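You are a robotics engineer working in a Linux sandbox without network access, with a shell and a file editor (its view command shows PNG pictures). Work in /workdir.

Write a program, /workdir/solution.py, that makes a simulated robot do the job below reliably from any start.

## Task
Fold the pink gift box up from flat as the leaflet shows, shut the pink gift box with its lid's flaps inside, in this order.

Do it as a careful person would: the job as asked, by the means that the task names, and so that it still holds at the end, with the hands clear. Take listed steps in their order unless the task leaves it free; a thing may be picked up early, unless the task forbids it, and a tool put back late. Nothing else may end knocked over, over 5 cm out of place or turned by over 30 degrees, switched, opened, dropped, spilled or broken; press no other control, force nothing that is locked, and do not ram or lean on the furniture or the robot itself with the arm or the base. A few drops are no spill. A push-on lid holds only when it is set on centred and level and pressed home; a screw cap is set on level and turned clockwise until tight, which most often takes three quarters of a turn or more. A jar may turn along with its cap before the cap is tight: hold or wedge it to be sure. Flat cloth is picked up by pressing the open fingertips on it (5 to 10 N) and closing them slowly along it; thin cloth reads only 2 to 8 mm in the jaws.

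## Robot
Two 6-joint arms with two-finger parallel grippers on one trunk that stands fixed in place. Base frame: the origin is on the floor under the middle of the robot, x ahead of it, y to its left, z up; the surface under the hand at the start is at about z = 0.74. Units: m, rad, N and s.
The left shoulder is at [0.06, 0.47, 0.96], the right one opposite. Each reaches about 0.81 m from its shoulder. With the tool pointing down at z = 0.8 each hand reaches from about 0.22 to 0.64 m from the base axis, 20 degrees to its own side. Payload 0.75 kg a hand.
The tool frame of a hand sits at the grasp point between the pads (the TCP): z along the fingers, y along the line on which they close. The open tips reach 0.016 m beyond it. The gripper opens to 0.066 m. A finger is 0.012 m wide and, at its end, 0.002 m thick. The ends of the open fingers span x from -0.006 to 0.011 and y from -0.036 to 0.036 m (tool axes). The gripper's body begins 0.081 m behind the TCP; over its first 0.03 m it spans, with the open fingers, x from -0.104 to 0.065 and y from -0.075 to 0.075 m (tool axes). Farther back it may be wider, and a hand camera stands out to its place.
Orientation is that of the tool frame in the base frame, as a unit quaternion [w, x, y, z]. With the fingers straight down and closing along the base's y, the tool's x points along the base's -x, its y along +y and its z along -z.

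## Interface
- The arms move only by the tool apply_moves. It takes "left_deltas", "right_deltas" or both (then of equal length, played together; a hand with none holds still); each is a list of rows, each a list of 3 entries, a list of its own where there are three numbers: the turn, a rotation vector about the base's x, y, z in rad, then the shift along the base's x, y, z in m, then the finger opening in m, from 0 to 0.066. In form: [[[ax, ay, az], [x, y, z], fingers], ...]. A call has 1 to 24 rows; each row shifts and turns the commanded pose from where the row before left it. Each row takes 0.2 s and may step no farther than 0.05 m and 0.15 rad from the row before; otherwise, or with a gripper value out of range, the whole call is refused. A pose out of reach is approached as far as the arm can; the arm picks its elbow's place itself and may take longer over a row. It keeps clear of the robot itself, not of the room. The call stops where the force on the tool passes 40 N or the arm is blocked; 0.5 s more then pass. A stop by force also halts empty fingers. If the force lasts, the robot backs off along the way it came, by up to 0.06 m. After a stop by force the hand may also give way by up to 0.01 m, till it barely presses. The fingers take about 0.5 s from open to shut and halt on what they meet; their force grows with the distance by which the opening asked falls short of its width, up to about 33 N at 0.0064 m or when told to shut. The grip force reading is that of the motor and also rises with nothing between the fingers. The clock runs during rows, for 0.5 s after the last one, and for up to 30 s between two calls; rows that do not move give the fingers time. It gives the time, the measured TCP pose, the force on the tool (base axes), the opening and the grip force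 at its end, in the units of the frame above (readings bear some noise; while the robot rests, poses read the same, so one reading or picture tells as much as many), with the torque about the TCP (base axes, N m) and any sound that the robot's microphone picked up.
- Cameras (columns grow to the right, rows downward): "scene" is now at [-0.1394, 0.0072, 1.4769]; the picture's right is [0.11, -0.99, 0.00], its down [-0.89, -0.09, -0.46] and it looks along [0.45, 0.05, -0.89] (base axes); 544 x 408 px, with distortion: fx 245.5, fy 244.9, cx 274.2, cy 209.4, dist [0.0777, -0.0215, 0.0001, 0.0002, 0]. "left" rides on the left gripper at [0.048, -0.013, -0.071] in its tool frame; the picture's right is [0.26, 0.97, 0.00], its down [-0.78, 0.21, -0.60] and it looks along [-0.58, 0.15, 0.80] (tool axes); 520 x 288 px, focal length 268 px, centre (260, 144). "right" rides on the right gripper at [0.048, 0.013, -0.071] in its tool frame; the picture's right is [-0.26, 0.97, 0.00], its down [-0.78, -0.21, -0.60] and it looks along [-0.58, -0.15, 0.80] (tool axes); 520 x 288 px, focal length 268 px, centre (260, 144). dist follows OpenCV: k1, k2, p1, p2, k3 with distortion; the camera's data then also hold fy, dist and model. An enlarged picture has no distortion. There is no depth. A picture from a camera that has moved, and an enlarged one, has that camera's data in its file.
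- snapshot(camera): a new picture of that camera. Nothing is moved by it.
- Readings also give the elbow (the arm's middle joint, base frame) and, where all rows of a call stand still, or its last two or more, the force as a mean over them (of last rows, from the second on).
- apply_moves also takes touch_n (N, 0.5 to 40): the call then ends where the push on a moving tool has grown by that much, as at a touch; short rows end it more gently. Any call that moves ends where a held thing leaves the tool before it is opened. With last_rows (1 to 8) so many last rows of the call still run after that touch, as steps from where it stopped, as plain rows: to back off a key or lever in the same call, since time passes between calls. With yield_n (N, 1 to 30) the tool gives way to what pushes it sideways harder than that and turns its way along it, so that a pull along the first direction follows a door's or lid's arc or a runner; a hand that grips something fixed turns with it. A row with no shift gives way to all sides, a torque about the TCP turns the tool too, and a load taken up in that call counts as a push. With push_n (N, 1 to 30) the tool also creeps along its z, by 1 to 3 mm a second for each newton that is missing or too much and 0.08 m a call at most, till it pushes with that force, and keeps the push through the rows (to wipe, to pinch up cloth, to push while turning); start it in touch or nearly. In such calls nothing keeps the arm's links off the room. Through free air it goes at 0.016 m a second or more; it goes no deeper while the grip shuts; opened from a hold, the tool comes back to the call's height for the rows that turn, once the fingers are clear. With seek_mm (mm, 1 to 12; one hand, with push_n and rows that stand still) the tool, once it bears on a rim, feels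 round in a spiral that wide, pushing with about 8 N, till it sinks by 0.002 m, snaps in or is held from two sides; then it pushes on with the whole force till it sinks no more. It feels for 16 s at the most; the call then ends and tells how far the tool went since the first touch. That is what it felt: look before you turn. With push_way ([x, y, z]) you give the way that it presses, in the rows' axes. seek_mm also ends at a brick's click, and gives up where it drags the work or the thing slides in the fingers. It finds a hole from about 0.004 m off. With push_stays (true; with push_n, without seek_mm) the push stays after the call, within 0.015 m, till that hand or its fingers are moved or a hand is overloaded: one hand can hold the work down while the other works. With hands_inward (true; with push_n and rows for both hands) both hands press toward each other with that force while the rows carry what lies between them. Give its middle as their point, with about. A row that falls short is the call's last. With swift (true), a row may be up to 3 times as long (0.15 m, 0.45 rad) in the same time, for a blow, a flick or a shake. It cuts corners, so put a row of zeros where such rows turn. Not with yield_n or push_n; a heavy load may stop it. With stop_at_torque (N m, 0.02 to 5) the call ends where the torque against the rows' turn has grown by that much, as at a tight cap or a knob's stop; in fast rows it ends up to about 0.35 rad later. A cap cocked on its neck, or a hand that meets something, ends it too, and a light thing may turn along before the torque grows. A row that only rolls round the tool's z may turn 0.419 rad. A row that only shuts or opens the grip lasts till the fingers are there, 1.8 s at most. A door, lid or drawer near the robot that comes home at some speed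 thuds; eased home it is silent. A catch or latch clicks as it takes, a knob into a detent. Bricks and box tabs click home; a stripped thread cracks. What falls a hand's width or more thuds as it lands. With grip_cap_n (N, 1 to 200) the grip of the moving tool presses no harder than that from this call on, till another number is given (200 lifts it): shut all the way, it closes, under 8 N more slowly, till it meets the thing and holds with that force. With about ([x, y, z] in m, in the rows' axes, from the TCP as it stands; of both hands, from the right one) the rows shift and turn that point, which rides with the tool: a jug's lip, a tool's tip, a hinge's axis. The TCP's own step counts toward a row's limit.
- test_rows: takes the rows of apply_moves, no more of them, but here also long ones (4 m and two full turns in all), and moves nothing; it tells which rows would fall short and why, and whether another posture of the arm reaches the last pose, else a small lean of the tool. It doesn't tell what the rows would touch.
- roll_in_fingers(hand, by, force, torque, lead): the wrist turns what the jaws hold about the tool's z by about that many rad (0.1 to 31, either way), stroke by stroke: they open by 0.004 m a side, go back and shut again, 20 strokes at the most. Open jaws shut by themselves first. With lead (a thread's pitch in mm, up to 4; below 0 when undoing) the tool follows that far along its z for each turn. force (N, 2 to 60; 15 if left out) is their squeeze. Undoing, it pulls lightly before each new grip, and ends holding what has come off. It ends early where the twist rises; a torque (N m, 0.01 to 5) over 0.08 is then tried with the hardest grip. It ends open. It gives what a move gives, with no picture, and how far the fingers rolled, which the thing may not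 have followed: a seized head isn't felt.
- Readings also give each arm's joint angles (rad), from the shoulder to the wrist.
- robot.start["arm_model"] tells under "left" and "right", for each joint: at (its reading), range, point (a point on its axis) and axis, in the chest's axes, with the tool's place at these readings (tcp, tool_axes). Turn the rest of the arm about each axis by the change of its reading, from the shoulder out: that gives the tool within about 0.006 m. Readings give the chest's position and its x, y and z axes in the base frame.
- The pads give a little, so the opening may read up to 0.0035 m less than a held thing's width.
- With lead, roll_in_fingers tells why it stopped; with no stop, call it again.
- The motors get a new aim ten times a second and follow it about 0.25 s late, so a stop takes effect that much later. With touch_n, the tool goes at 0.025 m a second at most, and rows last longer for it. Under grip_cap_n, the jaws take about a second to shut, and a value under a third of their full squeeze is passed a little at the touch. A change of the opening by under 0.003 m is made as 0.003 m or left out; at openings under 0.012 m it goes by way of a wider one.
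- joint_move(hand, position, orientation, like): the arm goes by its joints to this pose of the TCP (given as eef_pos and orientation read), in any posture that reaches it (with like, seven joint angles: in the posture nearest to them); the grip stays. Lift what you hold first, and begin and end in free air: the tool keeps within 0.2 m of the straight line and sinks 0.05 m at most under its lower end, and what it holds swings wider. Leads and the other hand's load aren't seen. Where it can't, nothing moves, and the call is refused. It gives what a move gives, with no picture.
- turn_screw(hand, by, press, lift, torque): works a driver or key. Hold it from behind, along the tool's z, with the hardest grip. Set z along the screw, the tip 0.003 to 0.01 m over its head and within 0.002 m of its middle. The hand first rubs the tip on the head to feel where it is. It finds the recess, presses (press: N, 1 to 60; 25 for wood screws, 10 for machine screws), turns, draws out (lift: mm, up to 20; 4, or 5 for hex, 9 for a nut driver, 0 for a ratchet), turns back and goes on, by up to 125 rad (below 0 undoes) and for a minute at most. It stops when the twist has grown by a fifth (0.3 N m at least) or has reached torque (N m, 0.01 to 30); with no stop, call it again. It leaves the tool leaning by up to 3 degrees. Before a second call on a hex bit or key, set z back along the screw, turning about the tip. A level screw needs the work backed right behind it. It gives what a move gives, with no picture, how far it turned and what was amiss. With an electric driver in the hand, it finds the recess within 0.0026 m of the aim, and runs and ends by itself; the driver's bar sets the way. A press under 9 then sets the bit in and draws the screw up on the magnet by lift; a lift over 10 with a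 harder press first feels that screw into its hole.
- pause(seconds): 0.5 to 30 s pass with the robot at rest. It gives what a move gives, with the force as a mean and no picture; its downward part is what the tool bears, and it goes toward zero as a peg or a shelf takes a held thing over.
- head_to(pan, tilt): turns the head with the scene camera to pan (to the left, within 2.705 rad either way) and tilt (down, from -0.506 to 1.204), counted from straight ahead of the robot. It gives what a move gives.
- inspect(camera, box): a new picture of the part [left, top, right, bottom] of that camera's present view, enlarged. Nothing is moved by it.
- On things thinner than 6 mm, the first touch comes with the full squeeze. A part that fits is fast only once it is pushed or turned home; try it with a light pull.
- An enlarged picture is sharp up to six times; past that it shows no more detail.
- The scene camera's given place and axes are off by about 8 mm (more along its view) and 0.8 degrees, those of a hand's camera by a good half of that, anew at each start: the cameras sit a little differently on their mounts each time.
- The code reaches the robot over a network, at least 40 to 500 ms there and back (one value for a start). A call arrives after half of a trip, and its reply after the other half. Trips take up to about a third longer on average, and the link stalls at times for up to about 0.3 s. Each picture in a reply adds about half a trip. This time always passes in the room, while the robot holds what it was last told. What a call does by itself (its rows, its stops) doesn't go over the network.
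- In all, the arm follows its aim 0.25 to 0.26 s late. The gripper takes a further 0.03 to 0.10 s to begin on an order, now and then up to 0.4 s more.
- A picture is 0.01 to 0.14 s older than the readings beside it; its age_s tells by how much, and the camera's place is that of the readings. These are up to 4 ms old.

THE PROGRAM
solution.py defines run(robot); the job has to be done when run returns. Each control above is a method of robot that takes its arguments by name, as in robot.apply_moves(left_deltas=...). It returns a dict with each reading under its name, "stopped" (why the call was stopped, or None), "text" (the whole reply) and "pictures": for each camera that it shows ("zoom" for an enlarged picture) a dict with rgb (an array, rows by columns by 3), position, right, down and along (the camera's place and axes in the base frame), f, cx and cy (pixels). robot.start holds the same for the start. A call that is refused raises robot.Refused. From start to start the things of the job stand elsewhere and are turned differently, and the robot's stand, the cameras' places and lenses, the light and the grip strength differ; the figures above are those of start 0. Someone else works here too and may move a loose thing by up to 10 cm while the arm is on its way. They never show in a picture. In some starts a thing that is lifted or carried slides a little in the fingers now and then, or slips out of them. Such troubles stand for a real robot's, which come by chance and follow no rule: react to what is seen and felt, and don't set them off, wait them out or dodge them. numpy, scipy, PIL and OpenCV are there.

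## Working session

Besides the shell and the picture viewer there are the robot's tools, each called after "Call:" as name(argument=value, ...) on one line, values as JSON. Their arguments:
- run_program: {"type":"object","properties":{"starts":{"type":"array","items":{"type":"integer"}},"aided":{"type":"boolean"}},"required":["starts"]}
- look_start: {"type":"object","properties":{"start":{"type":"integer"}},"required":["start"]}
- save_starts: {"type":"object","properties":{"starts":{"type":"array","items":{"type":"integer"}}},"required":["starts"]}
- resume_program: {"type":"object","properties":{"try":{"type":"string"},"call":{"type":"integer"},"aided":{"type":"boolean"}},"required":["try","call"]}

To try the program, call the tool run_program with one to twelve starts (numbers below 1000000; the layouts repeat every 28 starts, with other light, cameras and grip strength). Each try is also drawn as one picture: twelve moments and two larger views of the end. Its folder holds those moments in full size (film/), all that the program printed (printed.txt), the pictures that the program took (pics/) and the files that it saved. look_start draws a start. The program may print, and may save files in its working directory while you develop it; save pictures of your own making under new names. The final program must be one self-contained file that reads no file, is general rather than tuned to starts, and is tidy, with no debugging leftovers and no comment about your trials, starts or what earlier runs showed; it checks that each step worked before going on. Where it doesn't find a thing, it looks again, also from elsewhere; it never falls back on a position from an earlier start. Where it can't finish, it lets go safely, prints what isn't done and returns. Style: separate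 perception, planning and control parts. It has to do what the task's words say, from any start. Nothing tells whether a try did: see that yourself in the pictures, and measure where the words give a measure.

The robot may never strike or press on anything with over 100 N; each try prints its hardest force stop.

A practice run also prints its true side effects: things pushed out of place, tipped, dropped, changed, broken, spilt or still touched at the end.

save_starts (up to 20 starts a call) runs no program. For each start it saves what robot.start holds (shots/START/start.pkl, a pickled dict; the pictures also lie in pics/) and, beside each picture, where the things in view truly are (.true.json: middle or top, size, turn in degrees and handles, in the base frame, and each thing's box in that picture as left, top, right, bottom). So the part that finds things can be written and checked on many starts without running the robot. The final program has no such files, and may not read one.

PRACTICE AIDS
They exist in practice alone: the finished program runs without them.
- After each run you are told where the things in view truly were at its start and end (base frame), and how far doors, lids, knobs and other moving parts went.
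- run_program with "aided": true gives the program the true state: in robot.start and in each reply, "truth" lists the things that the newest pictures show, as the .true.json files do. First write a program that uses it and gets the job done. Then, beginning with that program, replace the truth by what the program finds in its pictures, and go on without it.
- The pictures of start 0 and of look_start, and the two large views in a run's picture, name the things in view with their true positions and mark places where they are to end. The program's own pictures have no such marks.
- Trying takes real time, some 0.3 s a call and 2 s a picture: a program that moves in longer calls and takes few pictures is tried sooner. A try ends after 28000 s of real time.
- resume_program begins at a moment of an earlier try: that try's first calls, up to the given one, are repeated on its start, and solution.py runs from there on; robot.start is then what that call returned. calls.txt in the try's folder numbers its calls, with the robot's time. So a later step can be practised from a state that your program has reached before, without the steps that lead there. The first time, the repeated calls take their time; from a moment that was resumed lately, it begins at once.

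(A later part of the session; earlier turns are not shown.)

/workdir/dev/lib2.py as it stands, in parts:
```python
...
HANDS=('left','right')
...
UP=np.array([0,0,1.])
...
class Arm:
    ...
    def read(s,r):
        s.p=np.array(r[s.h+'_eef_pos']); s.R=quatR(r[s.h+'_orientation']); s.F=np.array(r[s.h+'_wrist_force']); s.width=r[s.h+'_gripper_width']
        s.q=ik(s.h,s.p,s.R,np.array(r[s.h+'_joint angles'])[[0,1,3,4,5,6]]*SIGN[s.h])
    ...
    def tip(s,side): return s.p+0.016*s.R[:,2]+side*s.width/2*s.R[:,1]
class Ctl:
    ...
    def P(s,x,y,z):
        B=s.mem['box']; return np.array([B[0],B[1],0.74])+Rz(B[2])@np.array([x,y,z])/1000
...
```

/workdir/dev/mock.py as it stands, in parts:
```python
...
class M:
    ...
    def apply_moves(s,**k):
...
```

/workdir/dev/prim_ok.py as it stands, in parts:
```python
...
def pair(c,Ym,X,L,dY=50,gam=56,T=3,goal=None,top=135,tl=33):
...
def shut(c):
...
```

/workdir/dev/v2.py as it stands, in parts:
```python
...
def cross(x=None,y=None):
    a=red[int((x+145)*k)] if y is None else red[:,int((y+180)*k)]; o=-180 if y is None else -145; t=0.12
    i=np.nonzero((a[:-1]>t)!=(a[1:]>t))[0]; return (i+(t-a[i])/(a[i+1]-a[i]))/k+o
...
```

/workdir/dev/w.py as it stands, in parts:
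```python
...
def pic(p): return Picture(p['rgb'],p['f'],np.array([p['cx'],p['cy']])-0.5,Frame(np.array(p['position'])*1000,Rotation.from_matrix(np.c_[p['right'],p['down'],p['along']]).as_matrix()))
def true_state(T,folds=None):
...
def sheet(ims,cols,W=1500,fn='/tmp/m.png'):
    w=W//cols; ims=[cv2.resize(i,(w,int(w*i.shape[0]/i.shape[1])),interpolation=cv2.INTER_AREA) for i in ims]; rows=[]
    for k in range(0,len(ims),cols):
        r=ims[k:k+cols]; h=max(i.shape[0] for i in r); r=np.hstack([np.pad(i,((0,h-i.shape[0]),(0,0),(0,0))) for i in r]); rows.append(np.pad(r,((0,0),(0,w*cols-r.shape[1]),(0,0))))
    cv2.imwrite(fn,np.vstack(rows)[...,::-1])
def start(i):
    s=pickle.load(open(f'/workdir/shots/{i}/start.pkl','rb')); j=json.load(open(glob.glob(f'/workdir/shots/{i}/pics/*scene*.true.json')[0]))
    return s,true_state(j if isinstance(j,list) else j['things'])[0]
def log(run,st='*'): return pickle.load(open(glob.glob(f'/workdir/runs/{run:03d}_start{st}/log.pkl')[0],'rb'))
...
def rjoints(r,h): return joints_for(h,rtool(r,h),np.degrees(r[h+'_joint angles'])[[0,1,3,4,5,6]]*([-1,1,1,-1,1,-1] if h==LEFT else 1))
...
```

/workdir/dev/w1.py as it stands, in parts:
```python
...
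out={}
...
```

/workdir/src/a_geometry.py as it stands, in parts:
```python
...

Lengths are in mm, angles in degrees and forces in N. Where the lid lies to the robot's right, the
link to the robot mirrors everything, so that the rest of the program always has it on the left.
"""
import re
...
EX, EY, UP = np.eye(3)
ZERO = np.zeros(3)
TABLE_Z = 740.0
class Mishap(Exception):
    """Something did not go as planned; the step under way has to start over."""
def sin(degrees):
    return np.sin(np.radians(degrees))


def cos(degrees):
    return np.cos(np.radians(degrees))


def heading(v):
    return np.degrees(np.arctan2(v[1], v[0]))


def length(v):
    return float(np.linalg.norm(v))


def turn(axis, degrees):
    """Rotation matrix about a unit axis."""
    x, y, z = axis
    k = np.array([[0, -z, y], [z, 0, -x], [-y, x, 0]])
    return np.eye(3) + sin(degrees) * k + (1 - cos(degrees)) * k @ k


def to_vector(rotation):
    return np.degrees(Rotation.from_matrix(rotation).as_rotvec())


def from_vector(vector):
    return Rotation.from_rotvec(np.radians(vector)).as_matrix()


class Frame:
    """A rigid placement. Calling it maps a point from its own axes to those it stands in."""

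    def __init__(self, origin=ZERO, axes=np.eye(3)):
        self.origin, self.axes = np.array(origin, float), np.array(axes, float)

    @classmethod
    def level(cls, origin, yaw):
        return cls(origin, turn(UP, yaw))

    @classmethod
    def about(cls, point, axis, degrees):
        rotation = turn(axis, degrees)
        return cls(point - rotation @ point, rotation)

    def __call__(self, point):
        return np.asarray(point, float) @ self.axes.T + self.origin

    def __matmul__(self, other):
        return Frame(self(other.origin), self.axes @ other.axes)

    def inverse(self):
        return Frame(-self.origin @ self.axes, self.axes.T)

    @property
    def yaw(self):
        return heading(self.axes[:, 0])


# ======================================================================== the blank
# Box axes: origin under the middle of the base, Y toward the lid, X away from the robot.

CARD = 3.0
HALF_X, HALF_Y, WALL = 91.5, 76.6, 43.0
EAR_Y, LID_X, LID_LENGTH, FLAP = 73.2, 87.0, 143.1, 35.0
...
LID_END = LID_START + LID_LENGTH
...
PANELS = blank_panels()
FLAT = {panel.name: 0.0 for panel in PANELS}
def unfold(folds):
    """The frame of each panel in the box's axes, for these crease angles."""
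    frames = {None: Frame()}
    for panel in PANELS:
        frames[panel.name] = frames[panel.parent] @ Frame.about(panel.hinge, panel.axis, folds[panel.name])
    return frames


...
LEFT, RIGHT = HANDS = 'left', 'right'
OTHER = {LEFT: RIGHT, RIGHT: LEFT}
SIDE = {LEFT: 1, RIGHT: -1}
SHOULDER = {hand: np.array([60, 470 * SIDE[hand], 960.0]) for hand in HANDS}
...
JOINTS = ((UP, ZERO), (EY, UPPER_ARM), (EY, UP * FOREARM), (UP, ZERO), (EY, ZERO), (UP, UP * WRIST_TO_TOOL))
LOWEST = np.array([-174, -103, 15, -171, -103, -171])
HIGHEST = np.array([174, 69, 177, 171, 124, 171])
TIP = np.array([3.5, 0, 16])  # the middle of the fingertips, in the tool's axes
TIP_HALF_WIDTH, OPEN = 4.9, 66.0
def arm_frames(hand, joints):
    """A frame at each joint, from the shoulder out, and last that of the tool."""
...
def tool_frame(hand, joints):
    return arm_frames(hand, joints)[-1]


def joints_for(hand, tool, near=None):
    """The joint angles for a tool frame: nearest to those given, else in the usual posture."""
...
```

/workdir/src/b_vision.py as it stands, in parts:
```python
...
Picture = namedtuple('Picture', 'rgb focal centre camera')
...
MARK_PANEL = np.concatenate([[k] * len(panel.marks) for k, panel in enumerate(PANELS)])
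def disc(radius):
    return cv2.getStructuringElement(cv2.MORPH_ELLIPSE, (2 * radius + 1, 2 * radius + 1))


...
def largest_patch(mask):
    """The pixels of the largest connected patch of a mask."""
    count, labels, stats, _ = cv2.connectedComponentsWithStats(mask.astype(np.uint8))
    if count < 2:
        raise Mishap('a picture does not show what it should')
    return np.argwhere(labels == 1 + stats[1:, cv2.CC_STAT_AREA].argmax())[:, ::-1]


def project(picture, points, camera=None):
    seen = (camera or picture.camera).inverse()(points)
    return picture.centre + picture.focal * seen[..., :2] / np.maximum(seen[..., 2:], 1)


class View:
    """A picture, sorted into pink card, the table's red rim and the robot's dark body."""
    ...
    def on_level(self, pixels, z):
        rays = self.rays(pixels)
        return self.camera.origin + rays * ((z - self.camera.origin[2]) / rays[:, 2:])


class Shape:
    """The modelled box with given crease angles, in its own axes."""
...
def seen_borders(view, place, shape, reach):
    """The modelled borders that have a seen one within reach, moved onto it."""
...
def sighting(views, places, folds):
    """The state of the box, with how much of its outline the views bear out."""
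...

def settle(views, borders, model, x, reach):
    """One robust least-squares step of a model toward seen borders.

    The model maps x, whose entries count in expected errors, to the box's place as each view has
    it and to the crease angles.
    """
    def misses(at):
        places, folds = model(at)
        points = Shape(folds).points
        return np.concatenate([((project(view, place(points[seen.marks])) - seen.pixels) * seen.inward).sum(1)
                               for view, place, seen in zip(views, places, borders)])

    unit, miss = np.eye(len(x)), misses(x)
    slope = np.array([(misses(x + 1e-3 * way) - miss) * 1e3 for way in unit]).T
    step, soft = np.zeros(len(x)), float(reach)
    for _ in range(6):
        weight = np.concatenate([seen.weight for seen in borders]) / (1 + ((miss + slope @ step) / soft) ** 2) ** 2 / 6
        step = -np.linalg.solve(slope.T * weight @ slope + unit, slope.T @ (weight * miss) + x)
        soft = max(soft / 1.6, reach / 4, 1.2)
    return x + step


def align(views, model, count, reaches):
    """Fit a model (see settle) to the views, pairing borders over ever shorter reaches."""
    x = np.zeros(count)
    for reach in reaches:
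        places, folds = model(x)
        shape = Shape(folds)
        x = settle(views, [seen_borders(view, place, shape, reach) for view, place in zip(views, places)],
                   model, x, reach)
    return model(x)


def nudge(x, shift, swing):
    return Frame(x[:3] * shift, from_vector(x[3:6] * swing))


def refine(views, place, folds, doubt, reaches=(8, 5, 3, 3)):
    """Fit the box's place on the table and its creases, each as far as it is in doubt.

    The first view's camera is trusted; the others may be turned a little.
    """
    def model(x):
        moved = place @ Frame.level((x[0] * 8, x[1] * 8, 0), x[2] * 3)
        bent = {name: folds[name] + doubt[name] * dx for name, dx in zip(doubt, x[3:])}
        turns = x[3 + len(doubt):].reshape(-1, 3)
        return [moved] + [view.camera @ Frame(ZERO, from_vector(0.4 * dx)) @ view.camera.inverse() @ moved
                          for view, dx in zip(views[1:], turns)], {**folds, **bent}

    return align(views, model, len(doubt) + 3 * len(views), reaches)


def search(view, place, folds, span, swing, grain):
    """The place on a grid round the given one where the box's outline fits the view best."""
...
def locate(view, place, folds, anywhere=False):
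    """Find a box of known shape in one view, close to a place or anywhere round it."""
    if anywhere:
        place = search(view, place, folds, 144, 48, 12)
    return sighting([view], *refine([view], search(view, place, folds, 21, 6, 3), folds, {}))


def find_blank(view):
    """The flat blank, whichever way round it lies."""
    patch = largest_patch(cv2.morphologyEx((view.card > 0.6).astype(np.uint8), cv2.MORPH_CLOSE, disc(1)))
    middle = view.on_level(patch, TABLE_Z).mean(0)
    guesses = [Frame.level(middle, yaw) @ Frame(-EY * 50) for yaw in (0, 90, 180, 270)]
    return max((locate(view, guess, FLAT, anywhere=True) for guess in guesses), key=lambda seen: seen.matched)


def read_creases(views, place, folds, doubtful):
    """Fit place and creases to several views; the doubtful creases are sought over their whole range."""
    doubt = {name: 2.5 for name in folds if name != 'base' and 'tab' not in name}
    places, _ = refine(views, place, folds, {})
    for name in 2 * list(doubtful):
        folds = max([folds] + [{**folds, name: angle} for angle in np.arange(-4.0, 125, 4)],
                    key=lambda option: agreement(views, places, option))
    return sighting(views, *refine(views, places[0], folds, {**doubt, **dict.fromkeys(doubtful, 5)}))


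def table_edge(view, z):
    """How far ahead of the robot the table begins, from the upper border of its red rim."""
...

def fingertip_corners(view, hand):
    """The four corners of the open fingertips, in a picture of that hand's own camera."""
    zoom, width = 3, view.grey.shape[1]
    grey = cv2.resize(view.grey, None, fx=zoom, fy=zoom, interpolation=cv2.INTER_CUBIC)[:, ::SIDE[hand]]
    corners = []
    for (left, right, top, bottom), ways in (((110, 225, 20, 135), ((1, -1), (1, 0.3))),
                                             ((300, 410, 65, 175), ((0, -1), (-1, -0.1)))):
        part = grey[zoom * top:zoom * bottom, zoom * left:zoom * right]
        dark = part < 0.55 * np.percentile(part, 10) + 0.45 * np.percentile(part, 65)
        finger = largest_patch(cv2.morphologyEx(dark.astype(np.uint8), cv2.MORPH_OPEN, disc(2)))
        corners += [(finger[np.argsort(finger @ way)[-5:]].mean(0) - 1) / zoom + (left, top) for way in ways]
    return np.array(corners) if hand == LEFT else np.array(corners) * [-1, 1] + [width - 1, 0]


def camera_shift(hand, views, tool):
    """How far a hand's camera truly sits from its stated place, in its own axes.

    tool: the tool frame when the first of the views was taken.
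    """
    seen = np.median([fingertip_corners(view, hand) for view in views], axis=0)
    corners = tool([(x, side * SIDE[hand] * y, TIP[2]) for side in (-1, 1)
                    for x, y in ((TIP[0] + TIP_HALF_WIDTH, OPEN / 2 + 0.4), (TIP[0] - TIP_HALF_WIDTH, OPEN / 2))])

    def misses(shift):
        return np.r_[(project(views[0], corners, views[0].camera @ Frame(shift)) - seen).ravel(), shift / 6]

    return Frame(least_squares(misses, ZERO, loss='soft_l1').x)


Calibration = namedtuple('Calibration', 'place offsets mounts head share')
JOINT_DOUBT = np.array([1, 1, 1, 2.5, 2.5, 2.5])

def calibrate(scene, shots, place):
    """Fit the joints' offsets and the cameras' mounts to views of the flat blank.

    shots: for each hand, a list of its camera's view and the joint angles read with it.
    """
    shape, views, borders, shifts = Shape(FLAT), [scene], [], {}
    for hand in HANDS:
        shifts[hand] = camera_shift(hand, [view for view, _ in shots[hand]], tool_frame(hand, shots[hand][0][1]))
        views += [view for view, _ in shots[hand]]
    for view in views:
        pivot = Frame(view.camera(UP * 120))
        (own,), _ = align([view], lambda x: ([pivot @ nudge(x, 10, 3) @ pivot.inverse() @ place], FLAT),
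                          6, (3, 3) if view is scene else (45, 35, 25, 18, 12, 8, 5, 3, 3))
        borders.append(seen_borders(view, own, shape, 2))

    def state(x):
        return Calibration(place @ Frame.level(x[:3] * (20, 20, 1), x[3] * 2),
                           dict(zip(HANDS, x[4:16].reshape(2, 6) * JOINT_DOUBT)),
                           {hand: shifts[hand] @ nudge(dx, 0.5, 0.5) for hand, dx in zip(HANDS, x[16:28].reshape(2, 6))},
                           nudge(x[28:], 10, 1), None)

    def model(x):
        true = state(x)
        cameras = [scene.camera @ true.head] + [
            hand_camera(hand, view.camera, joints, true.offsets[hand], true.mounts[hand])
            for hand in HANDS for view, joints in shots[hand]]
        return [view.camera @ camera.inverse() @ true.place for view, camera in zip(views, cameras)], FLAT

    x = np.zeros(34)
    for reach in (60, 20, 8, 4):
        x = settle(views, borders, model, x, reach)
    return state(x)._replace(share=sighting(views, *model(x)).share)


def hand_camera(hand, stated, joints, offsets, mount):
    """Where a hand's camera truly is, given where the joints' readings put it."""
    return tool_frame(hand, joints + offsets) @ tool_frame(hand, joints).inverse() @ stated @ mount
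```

View /tmp/m.png

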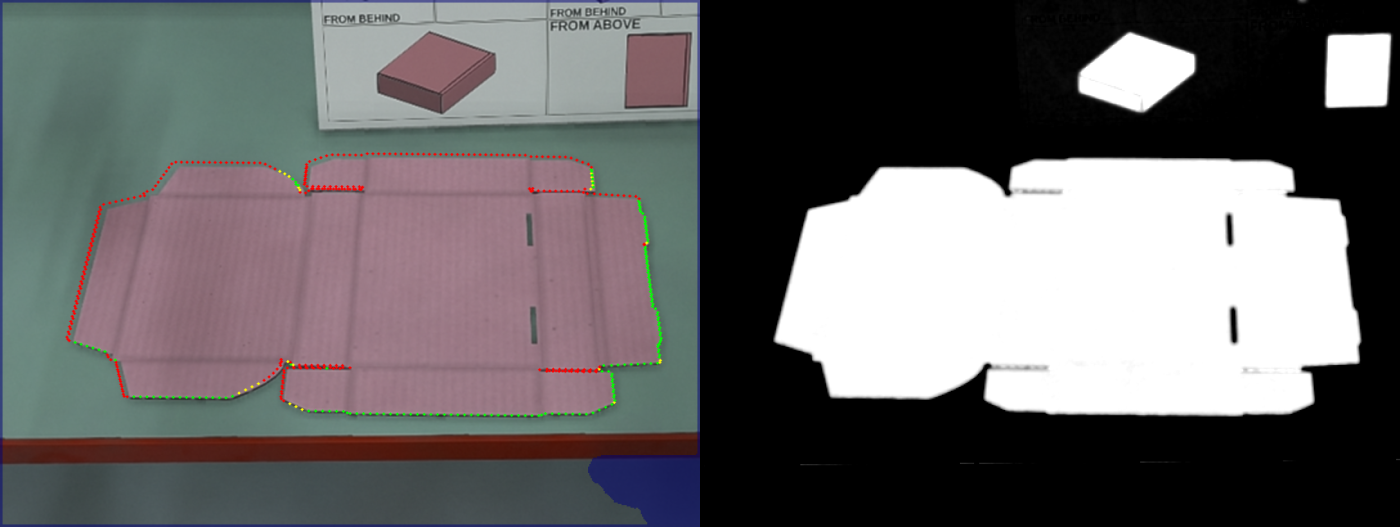

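```bash
cd /workdir && python3 - <<'EOF'
s=open('src/b_vision.py').read()
a=s.index('def find_blank'); b=s.index('def read_creases')
s=s[:a]+'''def fit_blank(view, place, reaches):
    """The flat blank's place as a view has it whose camera is not yet calibrated."""
    pivot = Frame(view.camera(UP * 120))
    return sighting([view], *align(
        [view], lambda x: ([pivot @ nudge(x, 10, 3) @ pivot.inverse() @ place], FLAT), 6, reaches))


def find_blank(view):
    """The flat blank, whichever way round it lies."""
    patch = largest_patch(cv2.morphologyEx((view.card > 0.6).astype(np.uint8), cv2.MORPH_CLOSE, disc(1)))
    middle = view.on_level(patch, TABLE_Z).mean(0)
    places = [search(view, Frame.level(middle, yaw) @ Frame(-EY * 55), FLAT, 72, 48, 9) for yaw in (0, 90, 180, 270)]
    return max((fit_blank(view, place, (12, 8, 5, 3, 3))._replace(place=place) for place in places),
               key=lambda seen: seen.matched)


'''+s[b:]
a=s.index('    for view in views:\n        pivot'); b=s.index('    def state(x):\n        return Calibration')
s=s[:a]+'''    for view in views:
        own = fit_blank(view, place, (45, 35, 25, 18, 12, 8, 5, 3, 3))
        seen = seen_borders(view, own.place, shape, 2)
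        borders.append(seen._replace(weight=seen.weight * own.share ** 3))

'''+s[b:]
s=s.replace('''    return state(x)._replace(share=sighting(views, *model(x)).share)''','''    places, _ = align(views, model, x, (8, 4))
    return state(x)._replace(share=sighting(views, places, FLAT).share)''')
# align now takes and returns x
s=s.replace('''def align(views, model, count, reaches):
    """Fit a model (see settle) to the views, pairing borders over ever shorter reaches."""
    x = np.zeros(count)
''','''def align(views, model, x, reaches):
    """Fit a model (see settle) to the views, pairing borders over ever shorter reaches."""
''').replace('''                   model, x, reach)
    return model(x)''','''                   model, x, reach)
    return x''')
s=s.replace("    return align(views, model, len(doubt) + 3 * len(views), reaches)","    return model(align(views, model, np.zeros(len(doubt) + 3 * len(views)), reaches))")
s=s.replace('''    return sighting([view], *align(
        [view], lambda x: ([pivot @ nudge(x, 10, 3) @ pivot.inverse() @ place], FLAT), 6, reaches))
''','''
    def model(x):
        return [pivot @ nudge(x, 10, 3) @ pivot.inverse() @ place], FLAT

    return sighting([view], *model(align([view], model, np.zeros(6), reaches)))
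''')
s=s.replace('''    places, _ = align(views, model, x, (8, 4))
    return state(x)._replace(share=sighting(views, places, FLAT).share)''','''    x = align(views, model, x, (8, 4))
    return state(x)._replace(share=sighting(views, *model(x)).share)''')
s=s.replace("JOINT_DOUBT = np.array([1, 1, 1, 2.5, 2.5, 2.5])","JOINT_DOUBT = np.array([0.7, 0.5, 0.5, 2.5, 2.5, 2.5])")
open('src/b_vision.py','w').write(s)
EOF
python3 dev/w1.py
cat > dev/w3.py <<'EOF'
exec(open('/workdir/dev/w.py').read())
off=pickle.load(open('dev/cal.pkl','rb'))[0]; corr=Frame(*off[3])@start(0)[1].inverse()
def show(run,a,b,hs):
    L=log(run); place=None
    for k,e in enumerate(L):
        if not a<=e['n']<=b or e['name']!='apply_moves': continue
        for x in L[k:k+3]:
            if x['r'].get('truth'):
                p,f=true_state(x['r']['truth'])
                if p is not None: place=p; break
        else: continue
        o=[]
        for h in hs:
            T=(corr@place).inverse()@tool_frame(h,rjoints(e['r'],h)+off[0][h]); w=e['r'][h+'_gripper_width']*1000; s=np.sign(T.axes[1,1])
            o+=[h[0],T(TIP-EY*s*w/2)]+([T(TIP+EY*s*w/2)] if w>1 else [])+['t%.0f'%heading((-T.axes[2,2],T.axes[1,2]))]
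        print(e['n'],*o,*['%s=%.0f'%(n[:5],f[n]) for n in (('back wall','lid','flap') if run>50 else ('front wall','wall top','inner wall'))],x.get('tag',''))
print('28'); show(28,146,162,['right']); print('31'); show(31,0,186,['right']); print('34'); show(34,0,241,['right'])
print('55'); show(55,394,408,HANDS); print('56'); show(56,0,440,HANDS)
EOF
python3 dev/w3.py
```

```text
[(0, [-0.0001, 0.0001, 0.96], 0.1), (3, [0.0002, -0.0001, 0.9599], 0.1), (6, [0.0002, -0.0001, 0.9598], 0.3), (9, [0.0001, -0.0, 0.9599], 0.1), (12, [0.0001, 0.0001, 0.9601], 0.1), (15, [0.0001, 0.0, 0.9601], 0.1), (18, [0.0, -0.0, 0.96], 0.2)]
0 true (471.0 2.0 740.0 -1.4) scene (461.4 -11.7 740.0 0.0) 284 0.78 t 2.0 [16, 16]
   (469.6 -3.3 739.8 -1.9) [-1.8 -0.1  0.3  3.2 -1.5 -2. ] [-0.3 -0.1  0.3 -1.6  2.  -0.8] [-1.9 -0.1  4.4] [-7.7  2.4 -5.7] [ 0.6 -0.2  1. ] 0.80 t 5.1
   (471.4 -2.2 739.9 -1.8) [-1.6 -0.1  0.2  3.2 -1.6 -2. ] [ 0.6  0.7  0.2 -3.   0.9  1.2] [-1.8 -0.3  4.4] [-7.3  1.2 -4.7] [ 0.6 -0.2  0.9] 0.61 t 2.3
   (469.5 -2.2 740.2 -1.9) [-1.8 -0.1  0.2  3.3 -1.4 -1.9] [-0.2 -0.2  0.3 -1.6  2.  -0.7] [-1.9  0.8  2.9] [-8.4  2.3 -6.1] [ 0.6 -0.2  1. ] 0.80 t 2.7
   edge 318.3233331498186
1 true (488.0 -23.0 740.0 10.9) scene (480.7 -6.8 740.0 12.0) 311 0.84 t 1.9 [16, 16]
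   (486.2 -19.8 740.0 11.6) [ 1.  -0.1  0.3 -1.3  2.3 -0.6] [ 0.6 -0.3  0.4 -0.7 -0.8 -3.1] [-0.5 -3.8 -4.6] [4.1 7.8 3.9] [0.8 0.5 0.4] 0.83 t 6.0
   (486.4 -20.2 740.3 11.5) [ 1.  -0.1  0.2 -1.2  2.3 -0.6] [ 0.6 -0.3  0.5 -0.7 -0.8 -3.1] [-0.4 -4.2 -4.3] [4.2 7.5 3.8] [0.8 0.6 0.4] 0.84 t 2.7
   (485.7 -18.3 740.6 11.6) [ 1.1  0.4 -0.1 -1.2  2.6 -0.6] [ 0.8 -0.3  0.4 -0.6 -0.7 -3. ] [-1.3 -3.6 -8.2] [2.9 7.8 3.1] [0.8 0.5 0.4] 0.79 t 2.3
   edge 316.5845940259743
5 true (480.0 -45.0 740.0 -2.4) scene (483.5 -51.1 740.0 -3.0) 299 0.83 t 1.4 [16, 16]
   (487.7 -53.0 739.5 -3.0) [ 0.1  0.   0.  -2.1 -3.8  0.2] [-0.3 -0.2  0.4 -1.9 -1.  -3.7] [  3.1   1.3 -10.3] [-0.7 -2.2 -0.2] [0.1 0.  0.4] 0.90 t 4.4
   (488.5 -53.6 740.0 -2.9) [ 0.1  0.  -0.1 -2.1 -3.8 -0. ] [-0.1  0.2  0.2 -2.2 -1.2 -3.2] [ 3.   1.2 -9.7] [ 0.4 -3.  -0.1] [ 0.1 -0.   0.4] 0.86 t 2.3
   (487.5 -51.8 739.8 -3.0) [ 0.2 -0.1  0.2 -2.1 -3.8  0.2] [-0.2 -0.1  0.2 -1.9 -0.9 -3.5] [  3.3   1.6 -10.6] [-1.7 -2.2 -0.5] [ 0.1 -0.   0.4] 0.88 t 2.7
   edge 327.70970634443233
28
146 r [-49.1 -90.6  80.4] [-47.8 -60.8  80.5] t-0 front=0 wall =-0 inner=0 
147 r [ -18.2 -180.5   70.3] t53 front=0 wall =-0 inner=0 
148 r [ -16.9 -180.3   31. ] t54 front=0 wall =-0 inner=0 
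149 r [ -15.4 -180.2   19.2] t53 front=0 wall =-0 inner=0 
150 r [ -27.7 -180.6   19. ] t53 front=0 wall =-0 inner=0 
152 r [ -29.5 -153.8   17.9] t53 front=0 wall =-0 inner=0 
153 r [ -27.3 -143.4   45. ] t51 front=27 wall =8 inner=7 
155 r [-21.2 -84.4  73.4] t34 front=80 wall =6 inner=5 
157 r [-19.2 -98.6  28.8] [-19.4 -48.   51.9] t25 front=90 wall =68 inner=13 
160 r [-18.8 -79.   36.2] [-19.3 -49.7  43. ] t13 front=88 wall =87 inner=14 
162 r [-18.9 -79.1  42.6] [-19.3 -50.3  43.2] t1 front=88 wall =87 inner=16 
31
177 r [-11.9 -77.1  16.7] [-13.6 -48.2  22.2] t11 front=90 wall =97 inner=42 
178 r [-11.2 -77.5  16.2] [-12.9 -48.3  21.7] t11 front=90 wall =98 inner=42 
180 r [-11.  -76.9  17.7] [-11.9 -56.   19.1] t4 front=90 wall =97 inner=58 
182 r [-11.1 -76.9  19. ] [-11.8 -57.   18.7] t-1 front=90 wall =96 inner=60 
184 r [-11.  -76.9  19. ] [-11.6 -57.2  18.7] t-1 front=89 wall =96 inner=61 
186 r [-10.7 -77.1  19. ] [-11.4 -57.5  18.7] t-1 front=89 wall =96 inner=62 
34
231 r [-13.9 -61.8  86.9] t48 front=90 wall =76 inner=103 
232 r [ -6.5 -58.6  58.3] t50 front=90 wall =76 inner=103 
233 r [ -4.8 -54.9  46.3] t50 front=90 wall =76 inner=103 
235 r [ -4.4 -52.1  43.9] t51 front=89 wall =80 inner=99 
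237 r [ -3.8 -50.   43.2] t51 front=91 wall =81 inner=98 
239 r [ -1.9 -48.8  41.9] t52 front=91 wall =86 inner=93 
241 r [  0.2 -47.1  84.4] t51 front=89 wall =88 inner=91 
55
395 l [ 23.7 -55.  131.3] [ 16.4 -15.4 132.2] t2 r [ -1.7 -88.5 144.2] t45 back =36 lid=4 flap=100 
396 l [ 26.7 -54.  133.4] [ 20.8 -15.6 134.3] t2 r [-11.7 -54.3 118.8] t48 back =36 lid=4 flap=100 
397 l [-17.5 -86.4 134.1] [-19.3 -46.1 134.5] t1 r [  3.2 -57.5  59.4] t49 back =36 lid=4 flap=100 
398 l [-29.9 -94.5 135.1] [-30.7 -54.2 135.3] t0 r [ -8.7 -49.4  53.1] t51 back =36 lid=4 flap=100 
399 l [-29.7 -94.6 135.6] [-30.5 -54.3 135.8] t0 r [-10.3 -51.7  46.3] t50 back =36 lid=4 flap=100 
401 l [-32.5 266.  240.5] [ 33.3 266.8 240.6] t-18 r [-10.6 -52.   46.4] t50 back =36 lid=4 flap=100 
402 l [-13.6 264.9 182.2] [-16.8 291.2 121.9] t-67 r [-10.7 -52.2  46.5] t50 back =36 lid=4 flap=100 
403 l [-24.8 226.8  87.3] [-25.6 251.7  26.3] t-68 r [-10.8 -52.3  46.5] t50 back =36 lid=4 flap=100 
404 l [-15.9  87.7  69.2] [-15.9 114.2   8.8] t-66 r [ -9.7 -51.5  46.3] t50 back =81 lid=8 flap=100 
405 l [-17.3  69.4  82.2] [-16.6  92.5  20.4] t-69 r [ -9.7 -51.7  46.2] t50 back =91 lid=15 flap=100 
406 l [-16.6  57.7  81. ] [-15.7  84.   20.7] t-66 r [ -9.8 -50.6  46.3] t50 back =91 lid=31 flap=100 
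408 l [-14.9  39.1  69.5] [-11.5  84.3  21.7] t-46 r [ -9.8 -50.3  46.2] t50 back =91 lid=59 flap=100 
56
411 l [-15.1  38.6  64.4] [-13.9  91.6  25.2] t-37 r [ -0.5 -96.4  88.4] [ -2.9 -40.7  93.6] t5 back =89 lid=70 flap=57 
413 l [-15.3  43.   63.9] [-14.   96.   24.9] t-36 r [ -0.8 -82.4  86.9] [ -2.6 -38.   93.2] t8 back =90 lid=68 flap=57 
414 l [-14.2  27.6  65.4] [-12.8  80.5  26.2] t-37 r [ -1.9 -68.2  76.9] [ -3.7 -39.7  91.9] t28 back =90 lid=71 flap=81 
416 l [-13.7  28.4  65.7] [-12.5  81.2  26.2] t-37 r [ -3.2 -57.9  76.6] [ -5.  -36.1  95. ] t40 back =88 lid=71 flap=107 
419 l [-13.3  28.9  65.7] [-13.   81.7  26.2] t-37 r [ -3.5 -64.5  50.8] [ -5.7 -42.4  67.7] t37 back =86 lid=85 flap=94 
422 l [-10.9  44.9  62.3] [-11.5  98.1  23.3] t-36 r [  5.5 -95.1  60.6] [  1.7 -43.3  62.7] t2 back =86 lid=86 flap=90 
424 l [-10.7  47.3  61.8] [-11.4 100.4  22.8] t-36 r [  5.8 -96.   40.6] [  1.7 -44.3  42.5] t2 back =87 lid=95 flap=85 
426 l [ -0.5 110.8 137.4] [ -1.1 163.5  97.9] t-37 r [  5.7 -96.1  40.2] [  1.6 -44.4  42.1] t2 back =87 lid=95 flap=85 
429 l [ -2.  111.4 137.8] [ -2.6 164.2  98.3] t-37 r [  7.1 -94.6  58.6] [  2.9 -42.9  60.6] t2 back =87 lid=95 flap=84 
431 l [ -2.1 111.5 138. ] [ -2.7 164.3  98.5] t-37 r [ 11.  -92.6 171.7] [  6.9 -40.9 173.7] t2 back =87 lid=95 flap=84 
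```

```bash
cd /workdir && cat > dev/w2.py <<'EOF'
exec(open('/workdir/dev/w.py').read())
for i in (0,1,5):
  L=log(57,i); shots={h:[] for h in HANDS}; P={h:[] for h in HANDS}
  for e in L:
    if e.get('tag') not in ('l','r'): continue
    h='left' if e['tag']=='l' else 'right'; r=[x for x in L if x['n']<e['n'] and 'left_eef_pos' in x['r']][-1]['r']
    if r[h+'_gripper_width']>0.06: shots[h].append((View(pic(e['pic'])),rjoints(r,h))); P[h].append(e['pic']['rgb'])
  for h in HANDS:
    C=np.array([fingertip_corners(v,h) for v,_ in shots[h]]); d=np.abs(C-np.median(C,0)).max((1,2)); print(i,h,d)
    if i==0 and h=='right': ims=[P[h][k] for k in np.argsort(-d)[:3]]+[np.percentile(P[h],75,axis=0).astype(np.uint8)]
sheet(ims,4,1400)
EOF
python3 dev/w2.py
```

```text
0 left [42.9  0.3 55.6 43.6 27.5 47.   1.  55.6  0.3 55.7 52.4  0.4  0.3 42.9  0.3 43.2]
0 right [45.6  0.3 64.5  0.2 55.9 32.3 45.3  0.2 63.9 20.2 64.5  0.2  0.3  0.1 45.5 45.7]
1 left [62.4  0.8 51.5 62.3 44.5 37.  62.4 58.8  0.9 57.8  0.6  0.9  0.9  0.6  0.9 62.3]
1 right [ 0.9  0.1 49.5  0.2 47.4 45.3 45.3 20.3 49.4 33.  49.4  0.1  0.3 44.5  0.2  0.8]
5 left [ 0.4  0.3 53.4 49.4 49.3 45.3 45.3 54.2  0.4 54.1  0.3  0.4  3.   0.5  0.3  0.3]
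5 right [29.1  0.3 62.   0.8 54.5 64.8  0.6  0.5 62.   0.4 52.2  1.3 32.8 54.5  0.3 46.4]
```

View /tmp/m.png

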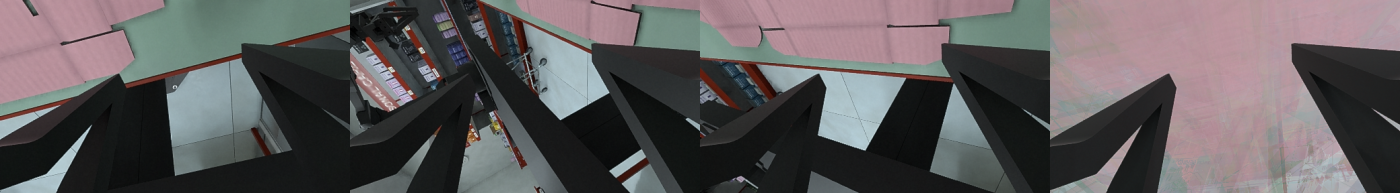

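```bash
cd /workdir && python3 - <<'EOF'
s=open('src/a_geometry.py').read()
s=s.replace('''Lengths are in mm, angles in degrees and forces in N. Where the lid lies to the robot's right, the
link to the robot mirrors everything, so that the rest of the program always has it on the left.
''','''Lengths are in mm, angles in degrees and forces in N. Moves are planned in the box's own axes.
''')
s=s.replace("# Box axes: origin under the middle of the base, Y toward the lid, X away from the robot.","# Box axes: origin under the middle of the base, Y toward the lid, X away from the robot. Where the\n# lid lies to the robot's right, these axes are mirrored and the hands swap their parts.")
s=s.replace("OTHER = {LEFT: RIGHT, RIGHT: LEFT}\n","")
s=s.replace('''
    @property
    def yaw(self):
        return heading(self.axes[:, 0])
''','''
    @property
    def yaw(self):
        return heading(self.axes[:, 0])

    @property
    def handedness(self):
        return 1 if np.linalg.det(self.axes) > 0 else -1
''')
open('src/a_geometry.py','w').write(s)
s=open('src/b_vision.py').read()
s=s.replace('''def fingertip_corners(view, hand):
    """The four corners of the open fingertips, in a picture of that hand's own camera."""
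    zoom, width = 3, view.grey.shape[1]
    grey = cv2.resize(view.grey, None,''','''def fingertip_corners(views, hand):
    """The four corners of the open fingertips, in the pictures of that hand's own camera."""
    grey = np.percentile([view.grey for view in views], 85, axis=0)
    zoom, width = 3, grey.shape[1]
    grey = cv2.resize(grey, None,''')
s=s.replace("    seen = np.median([fingertip_corners(view, hand) for view in views], axis=0)\n","    seen = fingertip_corners(views, hand)\n")
s=s.replace('''    return max((fit_blank(view, place, (12, 8, 5, 3, 3))._replace(place=place) for place in places),
               key=lambda seen: seen.matched)
''','''    places = [place if place.axes[0, 0] > 0 else place @ Frame(ZERO, np.diag([-1, 1, 1])) for place in places]
    return max((fit_blank(view, place, (12, 8, 5, 3, 3))._replace(place=place) for place in places),
               key=lambda seen: seen.matched)
''')
s+='''

class Eyes:
    """Takes pictures and gives them the cameras' true places, as far as these are known."""

    def __init__(self, robot):
        self.robot, self.head, self.mounts = robot, Frame(), dict.fromkeys(HANDS, Frame())
        self.whole = None

    @staticmethod
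    def unpack(picture):
        axes = Rotation.from_matrix(np.c_[picture['right'], picture['down'], picture['along']]).as_matrix()
        return Picture(picture['rgb'], picture['f'], np.array([picture['cx'], picture['cy']]) - 0.5,
                       Frame(np.array(picture['position']) * 1000, axes))

    def turn_head(self, pan):
        self.robot.head_to(pan=np.radians(pan), tilt=np.radians(52))
        self.robot.pause(seconds=0.5)
        self.whole = self.unpack(self.robot.snapshot(camera='scene')['pictures']['scene'])

    def scene(self, middle, half_width):
        """An enlarged view of the head's camera round a point."""
        size = np.array(self.whole.rgb.shape[1::-1])
        half = np.array([1, 0.75]) * self.whole.focal * half_width / self.whole.camera.inverse()(middle)[2]
        centre = np.clip(project(self.whole, middle), half, size - half)
        box = [int(round(v)) for v in (*(centre - half), *(centre + half))]
        picture = self.unpack(self.robot.inspect(camera='scene', box=box)['pictures']['zoom'])
        return View(picture._replace(camera=picture.camera @ self.head))

    def box(self, place, folds, margin=55):
        """A view of the head's camera that takes in the whole box."""
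        points = place(Shape(folds).points)
        low, high = points.min(0), points.max(0)
        return self.scene((low + high) / 2, max(high[1] - low[1], 250) / 2 + margin)

    def hand(self, arm):
        picture = self.unpack(self.robot.snapshot(camera=arm.hand)['pictures'][arm.hand])
        return View(picture._replace(
            camera=hand_camera(arm.hand, picture.camera, arm.motors, arm.offsets, self.mounts[arm.hand])))
'''
open('src/b_vision.py','w').write(s)
EOF
cat > src/c_planning.py <<'EOF'


# ======================================================================== planning

LID, FRONT = 1, -1  # the two ends of the box, and the hands that work at them
NEAR, FAR = -1, 1
FLANKS = {NEAR: 'near', FAR: 'far'}
ENDS = {FRONT: 'front', LID: 'back'}
DOWN = np.diag([-1.0, 1.0, -1.0])
MID = CARD / 2


class Pose(namedtuple('Pose', 'tip axes opening')):
    """A hand: the point midway between its fingertips, the tool's axes and the jaws' opening."""

    def shifted(self, by):
        return self._replace(tip=self.tip + by)

    def raised(self, by):
        return self.shifted(UP * by)

    def opened(self, opening):
        return self._replace(opening=opening)

    def carried(self, frame):
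        return Pose(frame(self.tip), frame.axes @ self.axes * [1, frame.handedness, 1], self.opening)

    @property
    def tool(self):
        return Frame(self.tip - self.axes @ TIP, self.axes)


def lean(toward, tilt, roll=0):
    """Tool axes: the fingers lean by tilt from straight down toward a heading; unrolled, the jaws are level."""
    return turn(UP, toward) @ turn(EY, -tilt) @ DOWN @ turn(UP, roll)


def finger_at(point, axes, opening, way):
    """The pose that has, of the two fingertips, the one farther along this way at the point."""
    return Pose(point - np.sign(axes[:, 1] @ way) * axes[:, 1] * opening / 2, axes, opening)


def resting_on(point, axes, overlap=0):
    """Shut fingers whose lower edge rests on a point, so far behind their tips."""
    downward = -np.sign(axes[2, 0]) * axes[:, 0]
    return Pose(point + axes[:, 2] * overlap - downward * (TIP_HALF_WIDTH + 0.1 * overlap), axes, 0.0)


def elbow_room(hand, poses):
    """The least margin, over these poses, of the arm's joints from their limits and from a straight wrist."""
    joints, room = None, np.inf
    for pose in poses:
        joints = joints_for(hand, pose.tool, joints)
        room = min(room, 2 * (67 - joints[1]), joints[2] - 29, joints[4] - 14, 115 - joints[4],
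                   160 - abs(joints[3]), 160 - abs(joints[5]))
    return room


def first_in_reach(hand, place, options, plan):
    """The first option whose planned poses leave the arm room enough, else the one that leaves most."""
    best = []
    for option in options:
        best.append((elbow_room(hand, [pose.carried(place) for pose in plan(option)]), option))
        if best[-1][0] > 6:
            break
    return max(best, key=lambda entry: entry[0])[1]


def leans(toward, tilt):
    """Tool axes for a pressing hand, the wished-for ones first."""
    options = [(swing, other) for swing in range(-40, 41, 10) for other in range(15, 51, 5)]
    return [lean(toward + swing, other)
            for swing, other in sorted(options, key=lambda option: abs(option[0]) / 2 + abs(option[1] - tilt))]


def polar(radius, angle, behind=0.0):
    """In a crease's cross-section (outward, up): a point of a panel at this angle, or so far behind it."""
    return np.array([radius * cos(angle) + behind * sin(angle), radius * sin(angle) - behind * cos(angle)])


class Crease(namedtuple('Crease', 'name hinge out width toward slant')):
    """A spot on a crease at which a hand works, with its jaws across the crease.

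    out: the way in which the panel lies when flat. The fingers lean along the crease, toward a
    heading, by slant. A tilt above zero tips the hand's body inward, over the box.
    """

    def at(self, spot):
        return self.hinge + self.out * spot[0] + UP * spot[1]

    def axes(self, tilt):
        return turn(np.cross(self.out, UP), tilt) @ lean(self.toward, self.slant)

    def outer_finger(self, spot, tilt, opening):
        return finger_at(self.at(spot), self.axes(tilt), opening, self.out)

    def inner_finger(self, spot, tilt, opening=0.0):
        return finger_at(self.at(spot), self.axes(tilt), opening, -self.out)

    def behind_edge(self, angle, tilt, depth, gap, opening=OPEN):
        """The outer finger a gap outside the panel's edge, its tip so deep below that edge."""
        return self.outer_finger(polar(self.width, angle) + polar(-depth, 90 + tilt, MID + gap), tilt, opening)

    def grip(self, angle, opening=0.0, radius=18):
        return Pose(self.at(polar(radius, angle)), self.axes(angle - 90), opening)

    def clamp(self, angle, pin=-42, depth=9):
        """The inner fingertip pins the card inside the crease; the outer finger holds the panel at this angle."""
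        span = polar(self.width, angle, MID) - (pin, MID)
        tilt = heading(span) - np.degrees(np.arcsin(depth / length(span)))
        opening = np.sqrt(span @ span - depth ** 2)
        if angle > 90 + tilt:
            span = polar(self.width - depth, angle, MID) - (pin, MID)
            tilt, opening = heading(span), length(span)
        return self.inner_finger((pin, MID), tilt, min(opening - 2, OPEN))

    def slants(self):
        return [self._replace(slant=slant) for slant in sorted(range(0, 51, 5), key=lambda s: abs(s - self.slant))]


def side_crease(flank, y, hand):
    return Crease(FLANKS[flank] + ' side', np.array([flank * HALF_X, y, MID]), flank * EX, 43.5, -90 * hand, 20)


def wing_crease(flank, y, hand):
    return Crease(FLANKS[flank] + ' wing', np.array([flank * LID_X, y, MID]), flank * EX, 35.4, -90 * hand, 20)


def front_crease(x, y=-HALF_Y):
    return Crease('front wall', np.array([x, y, MID]), -EY, WALL, 0, 0)


FLAP_CREASE = Crease('flap', np.array([-58, LID_END, MID]), EY, FLAP, 0, 0)


def scoop_way(crease, start):
    """The poses that scoop a panel up with the outer finger: beside it, raising it, and closing on it."""
    tilt = -5 if crease.out[0] > 0 else -18
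    angles = np.linspace(start, 70, 8)
    depths = 16 - angles / 20 if start < 14 else np.full(8, min(crease.width * sin(start) - 4.5, 16))
    upright = 90 + 0.8 * tilt
    return (crease.behind_edge(start, tilt, depths[0], 10),
            [crease.behind_edge(angle, tilt, depth, -2) for angle, depth in zip(angles, depths)],
            [crease.behind_edge(upright, upright - 90, 17, 0, opening) for opening in (OPEN, 50, 35, 20, 8)]
            + [crease.grip(upright)])


def hoist_way(crease, top):
    """Gripping a near panel, lift the card so that it tips over about the matching far crease."""
    span = 2 * abs(crease.hinge[0])
    return [crease.grip(90).shifted(span * np.array([1 - cos(angle), 0, sin(angle)]))
            for angle in np.linspace(0, top, 7)]


def ear_grip(flank, end, angle, flip):
    """The grip on an ear at this angle to its side wall, which is tipped outward a little as the ear goes round."""
    along = np.array([-flank * sin(angle), end * cos(angle), 0])
    across = flip * np.array([flank * cos(angle), end * sin(angle), 0])
    tipped = turn(EY, flank * 9 * abs(sin(angle)) ** 0.7)
    return Pose(np.array([flank * HALF_X, end * EAR_Y, 0]) + tipped @ (UP * 22 + along * 34),
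                tipped @ np.c_[np.cross(across, -UP), across, -UP], 0.0)


def roll_over(crease, spot, tilt, gap):
    """The inner fingertip at a spot (inward, up) on the inner wall, the outer one a gap off the front wall."""
    return crease.inner_finger((-spot[0], spot[1]), tilt, min((spot[0] + MID + gap) / cos(tilt), OPEN))


def on_edge(toward, tilt):
    """Leaning tool axes with one finger above the other, and the hand's long side away from the robot."""
    return min((lean(toward, tilt, roll) for roll in (90, -90)), key=lambda axes: axes[0, 0])


def lid_point(wall, slope, along, above=MID):
    """A point over the lid's outer face; slope is the sum of the back wall's and the lid's angles."""
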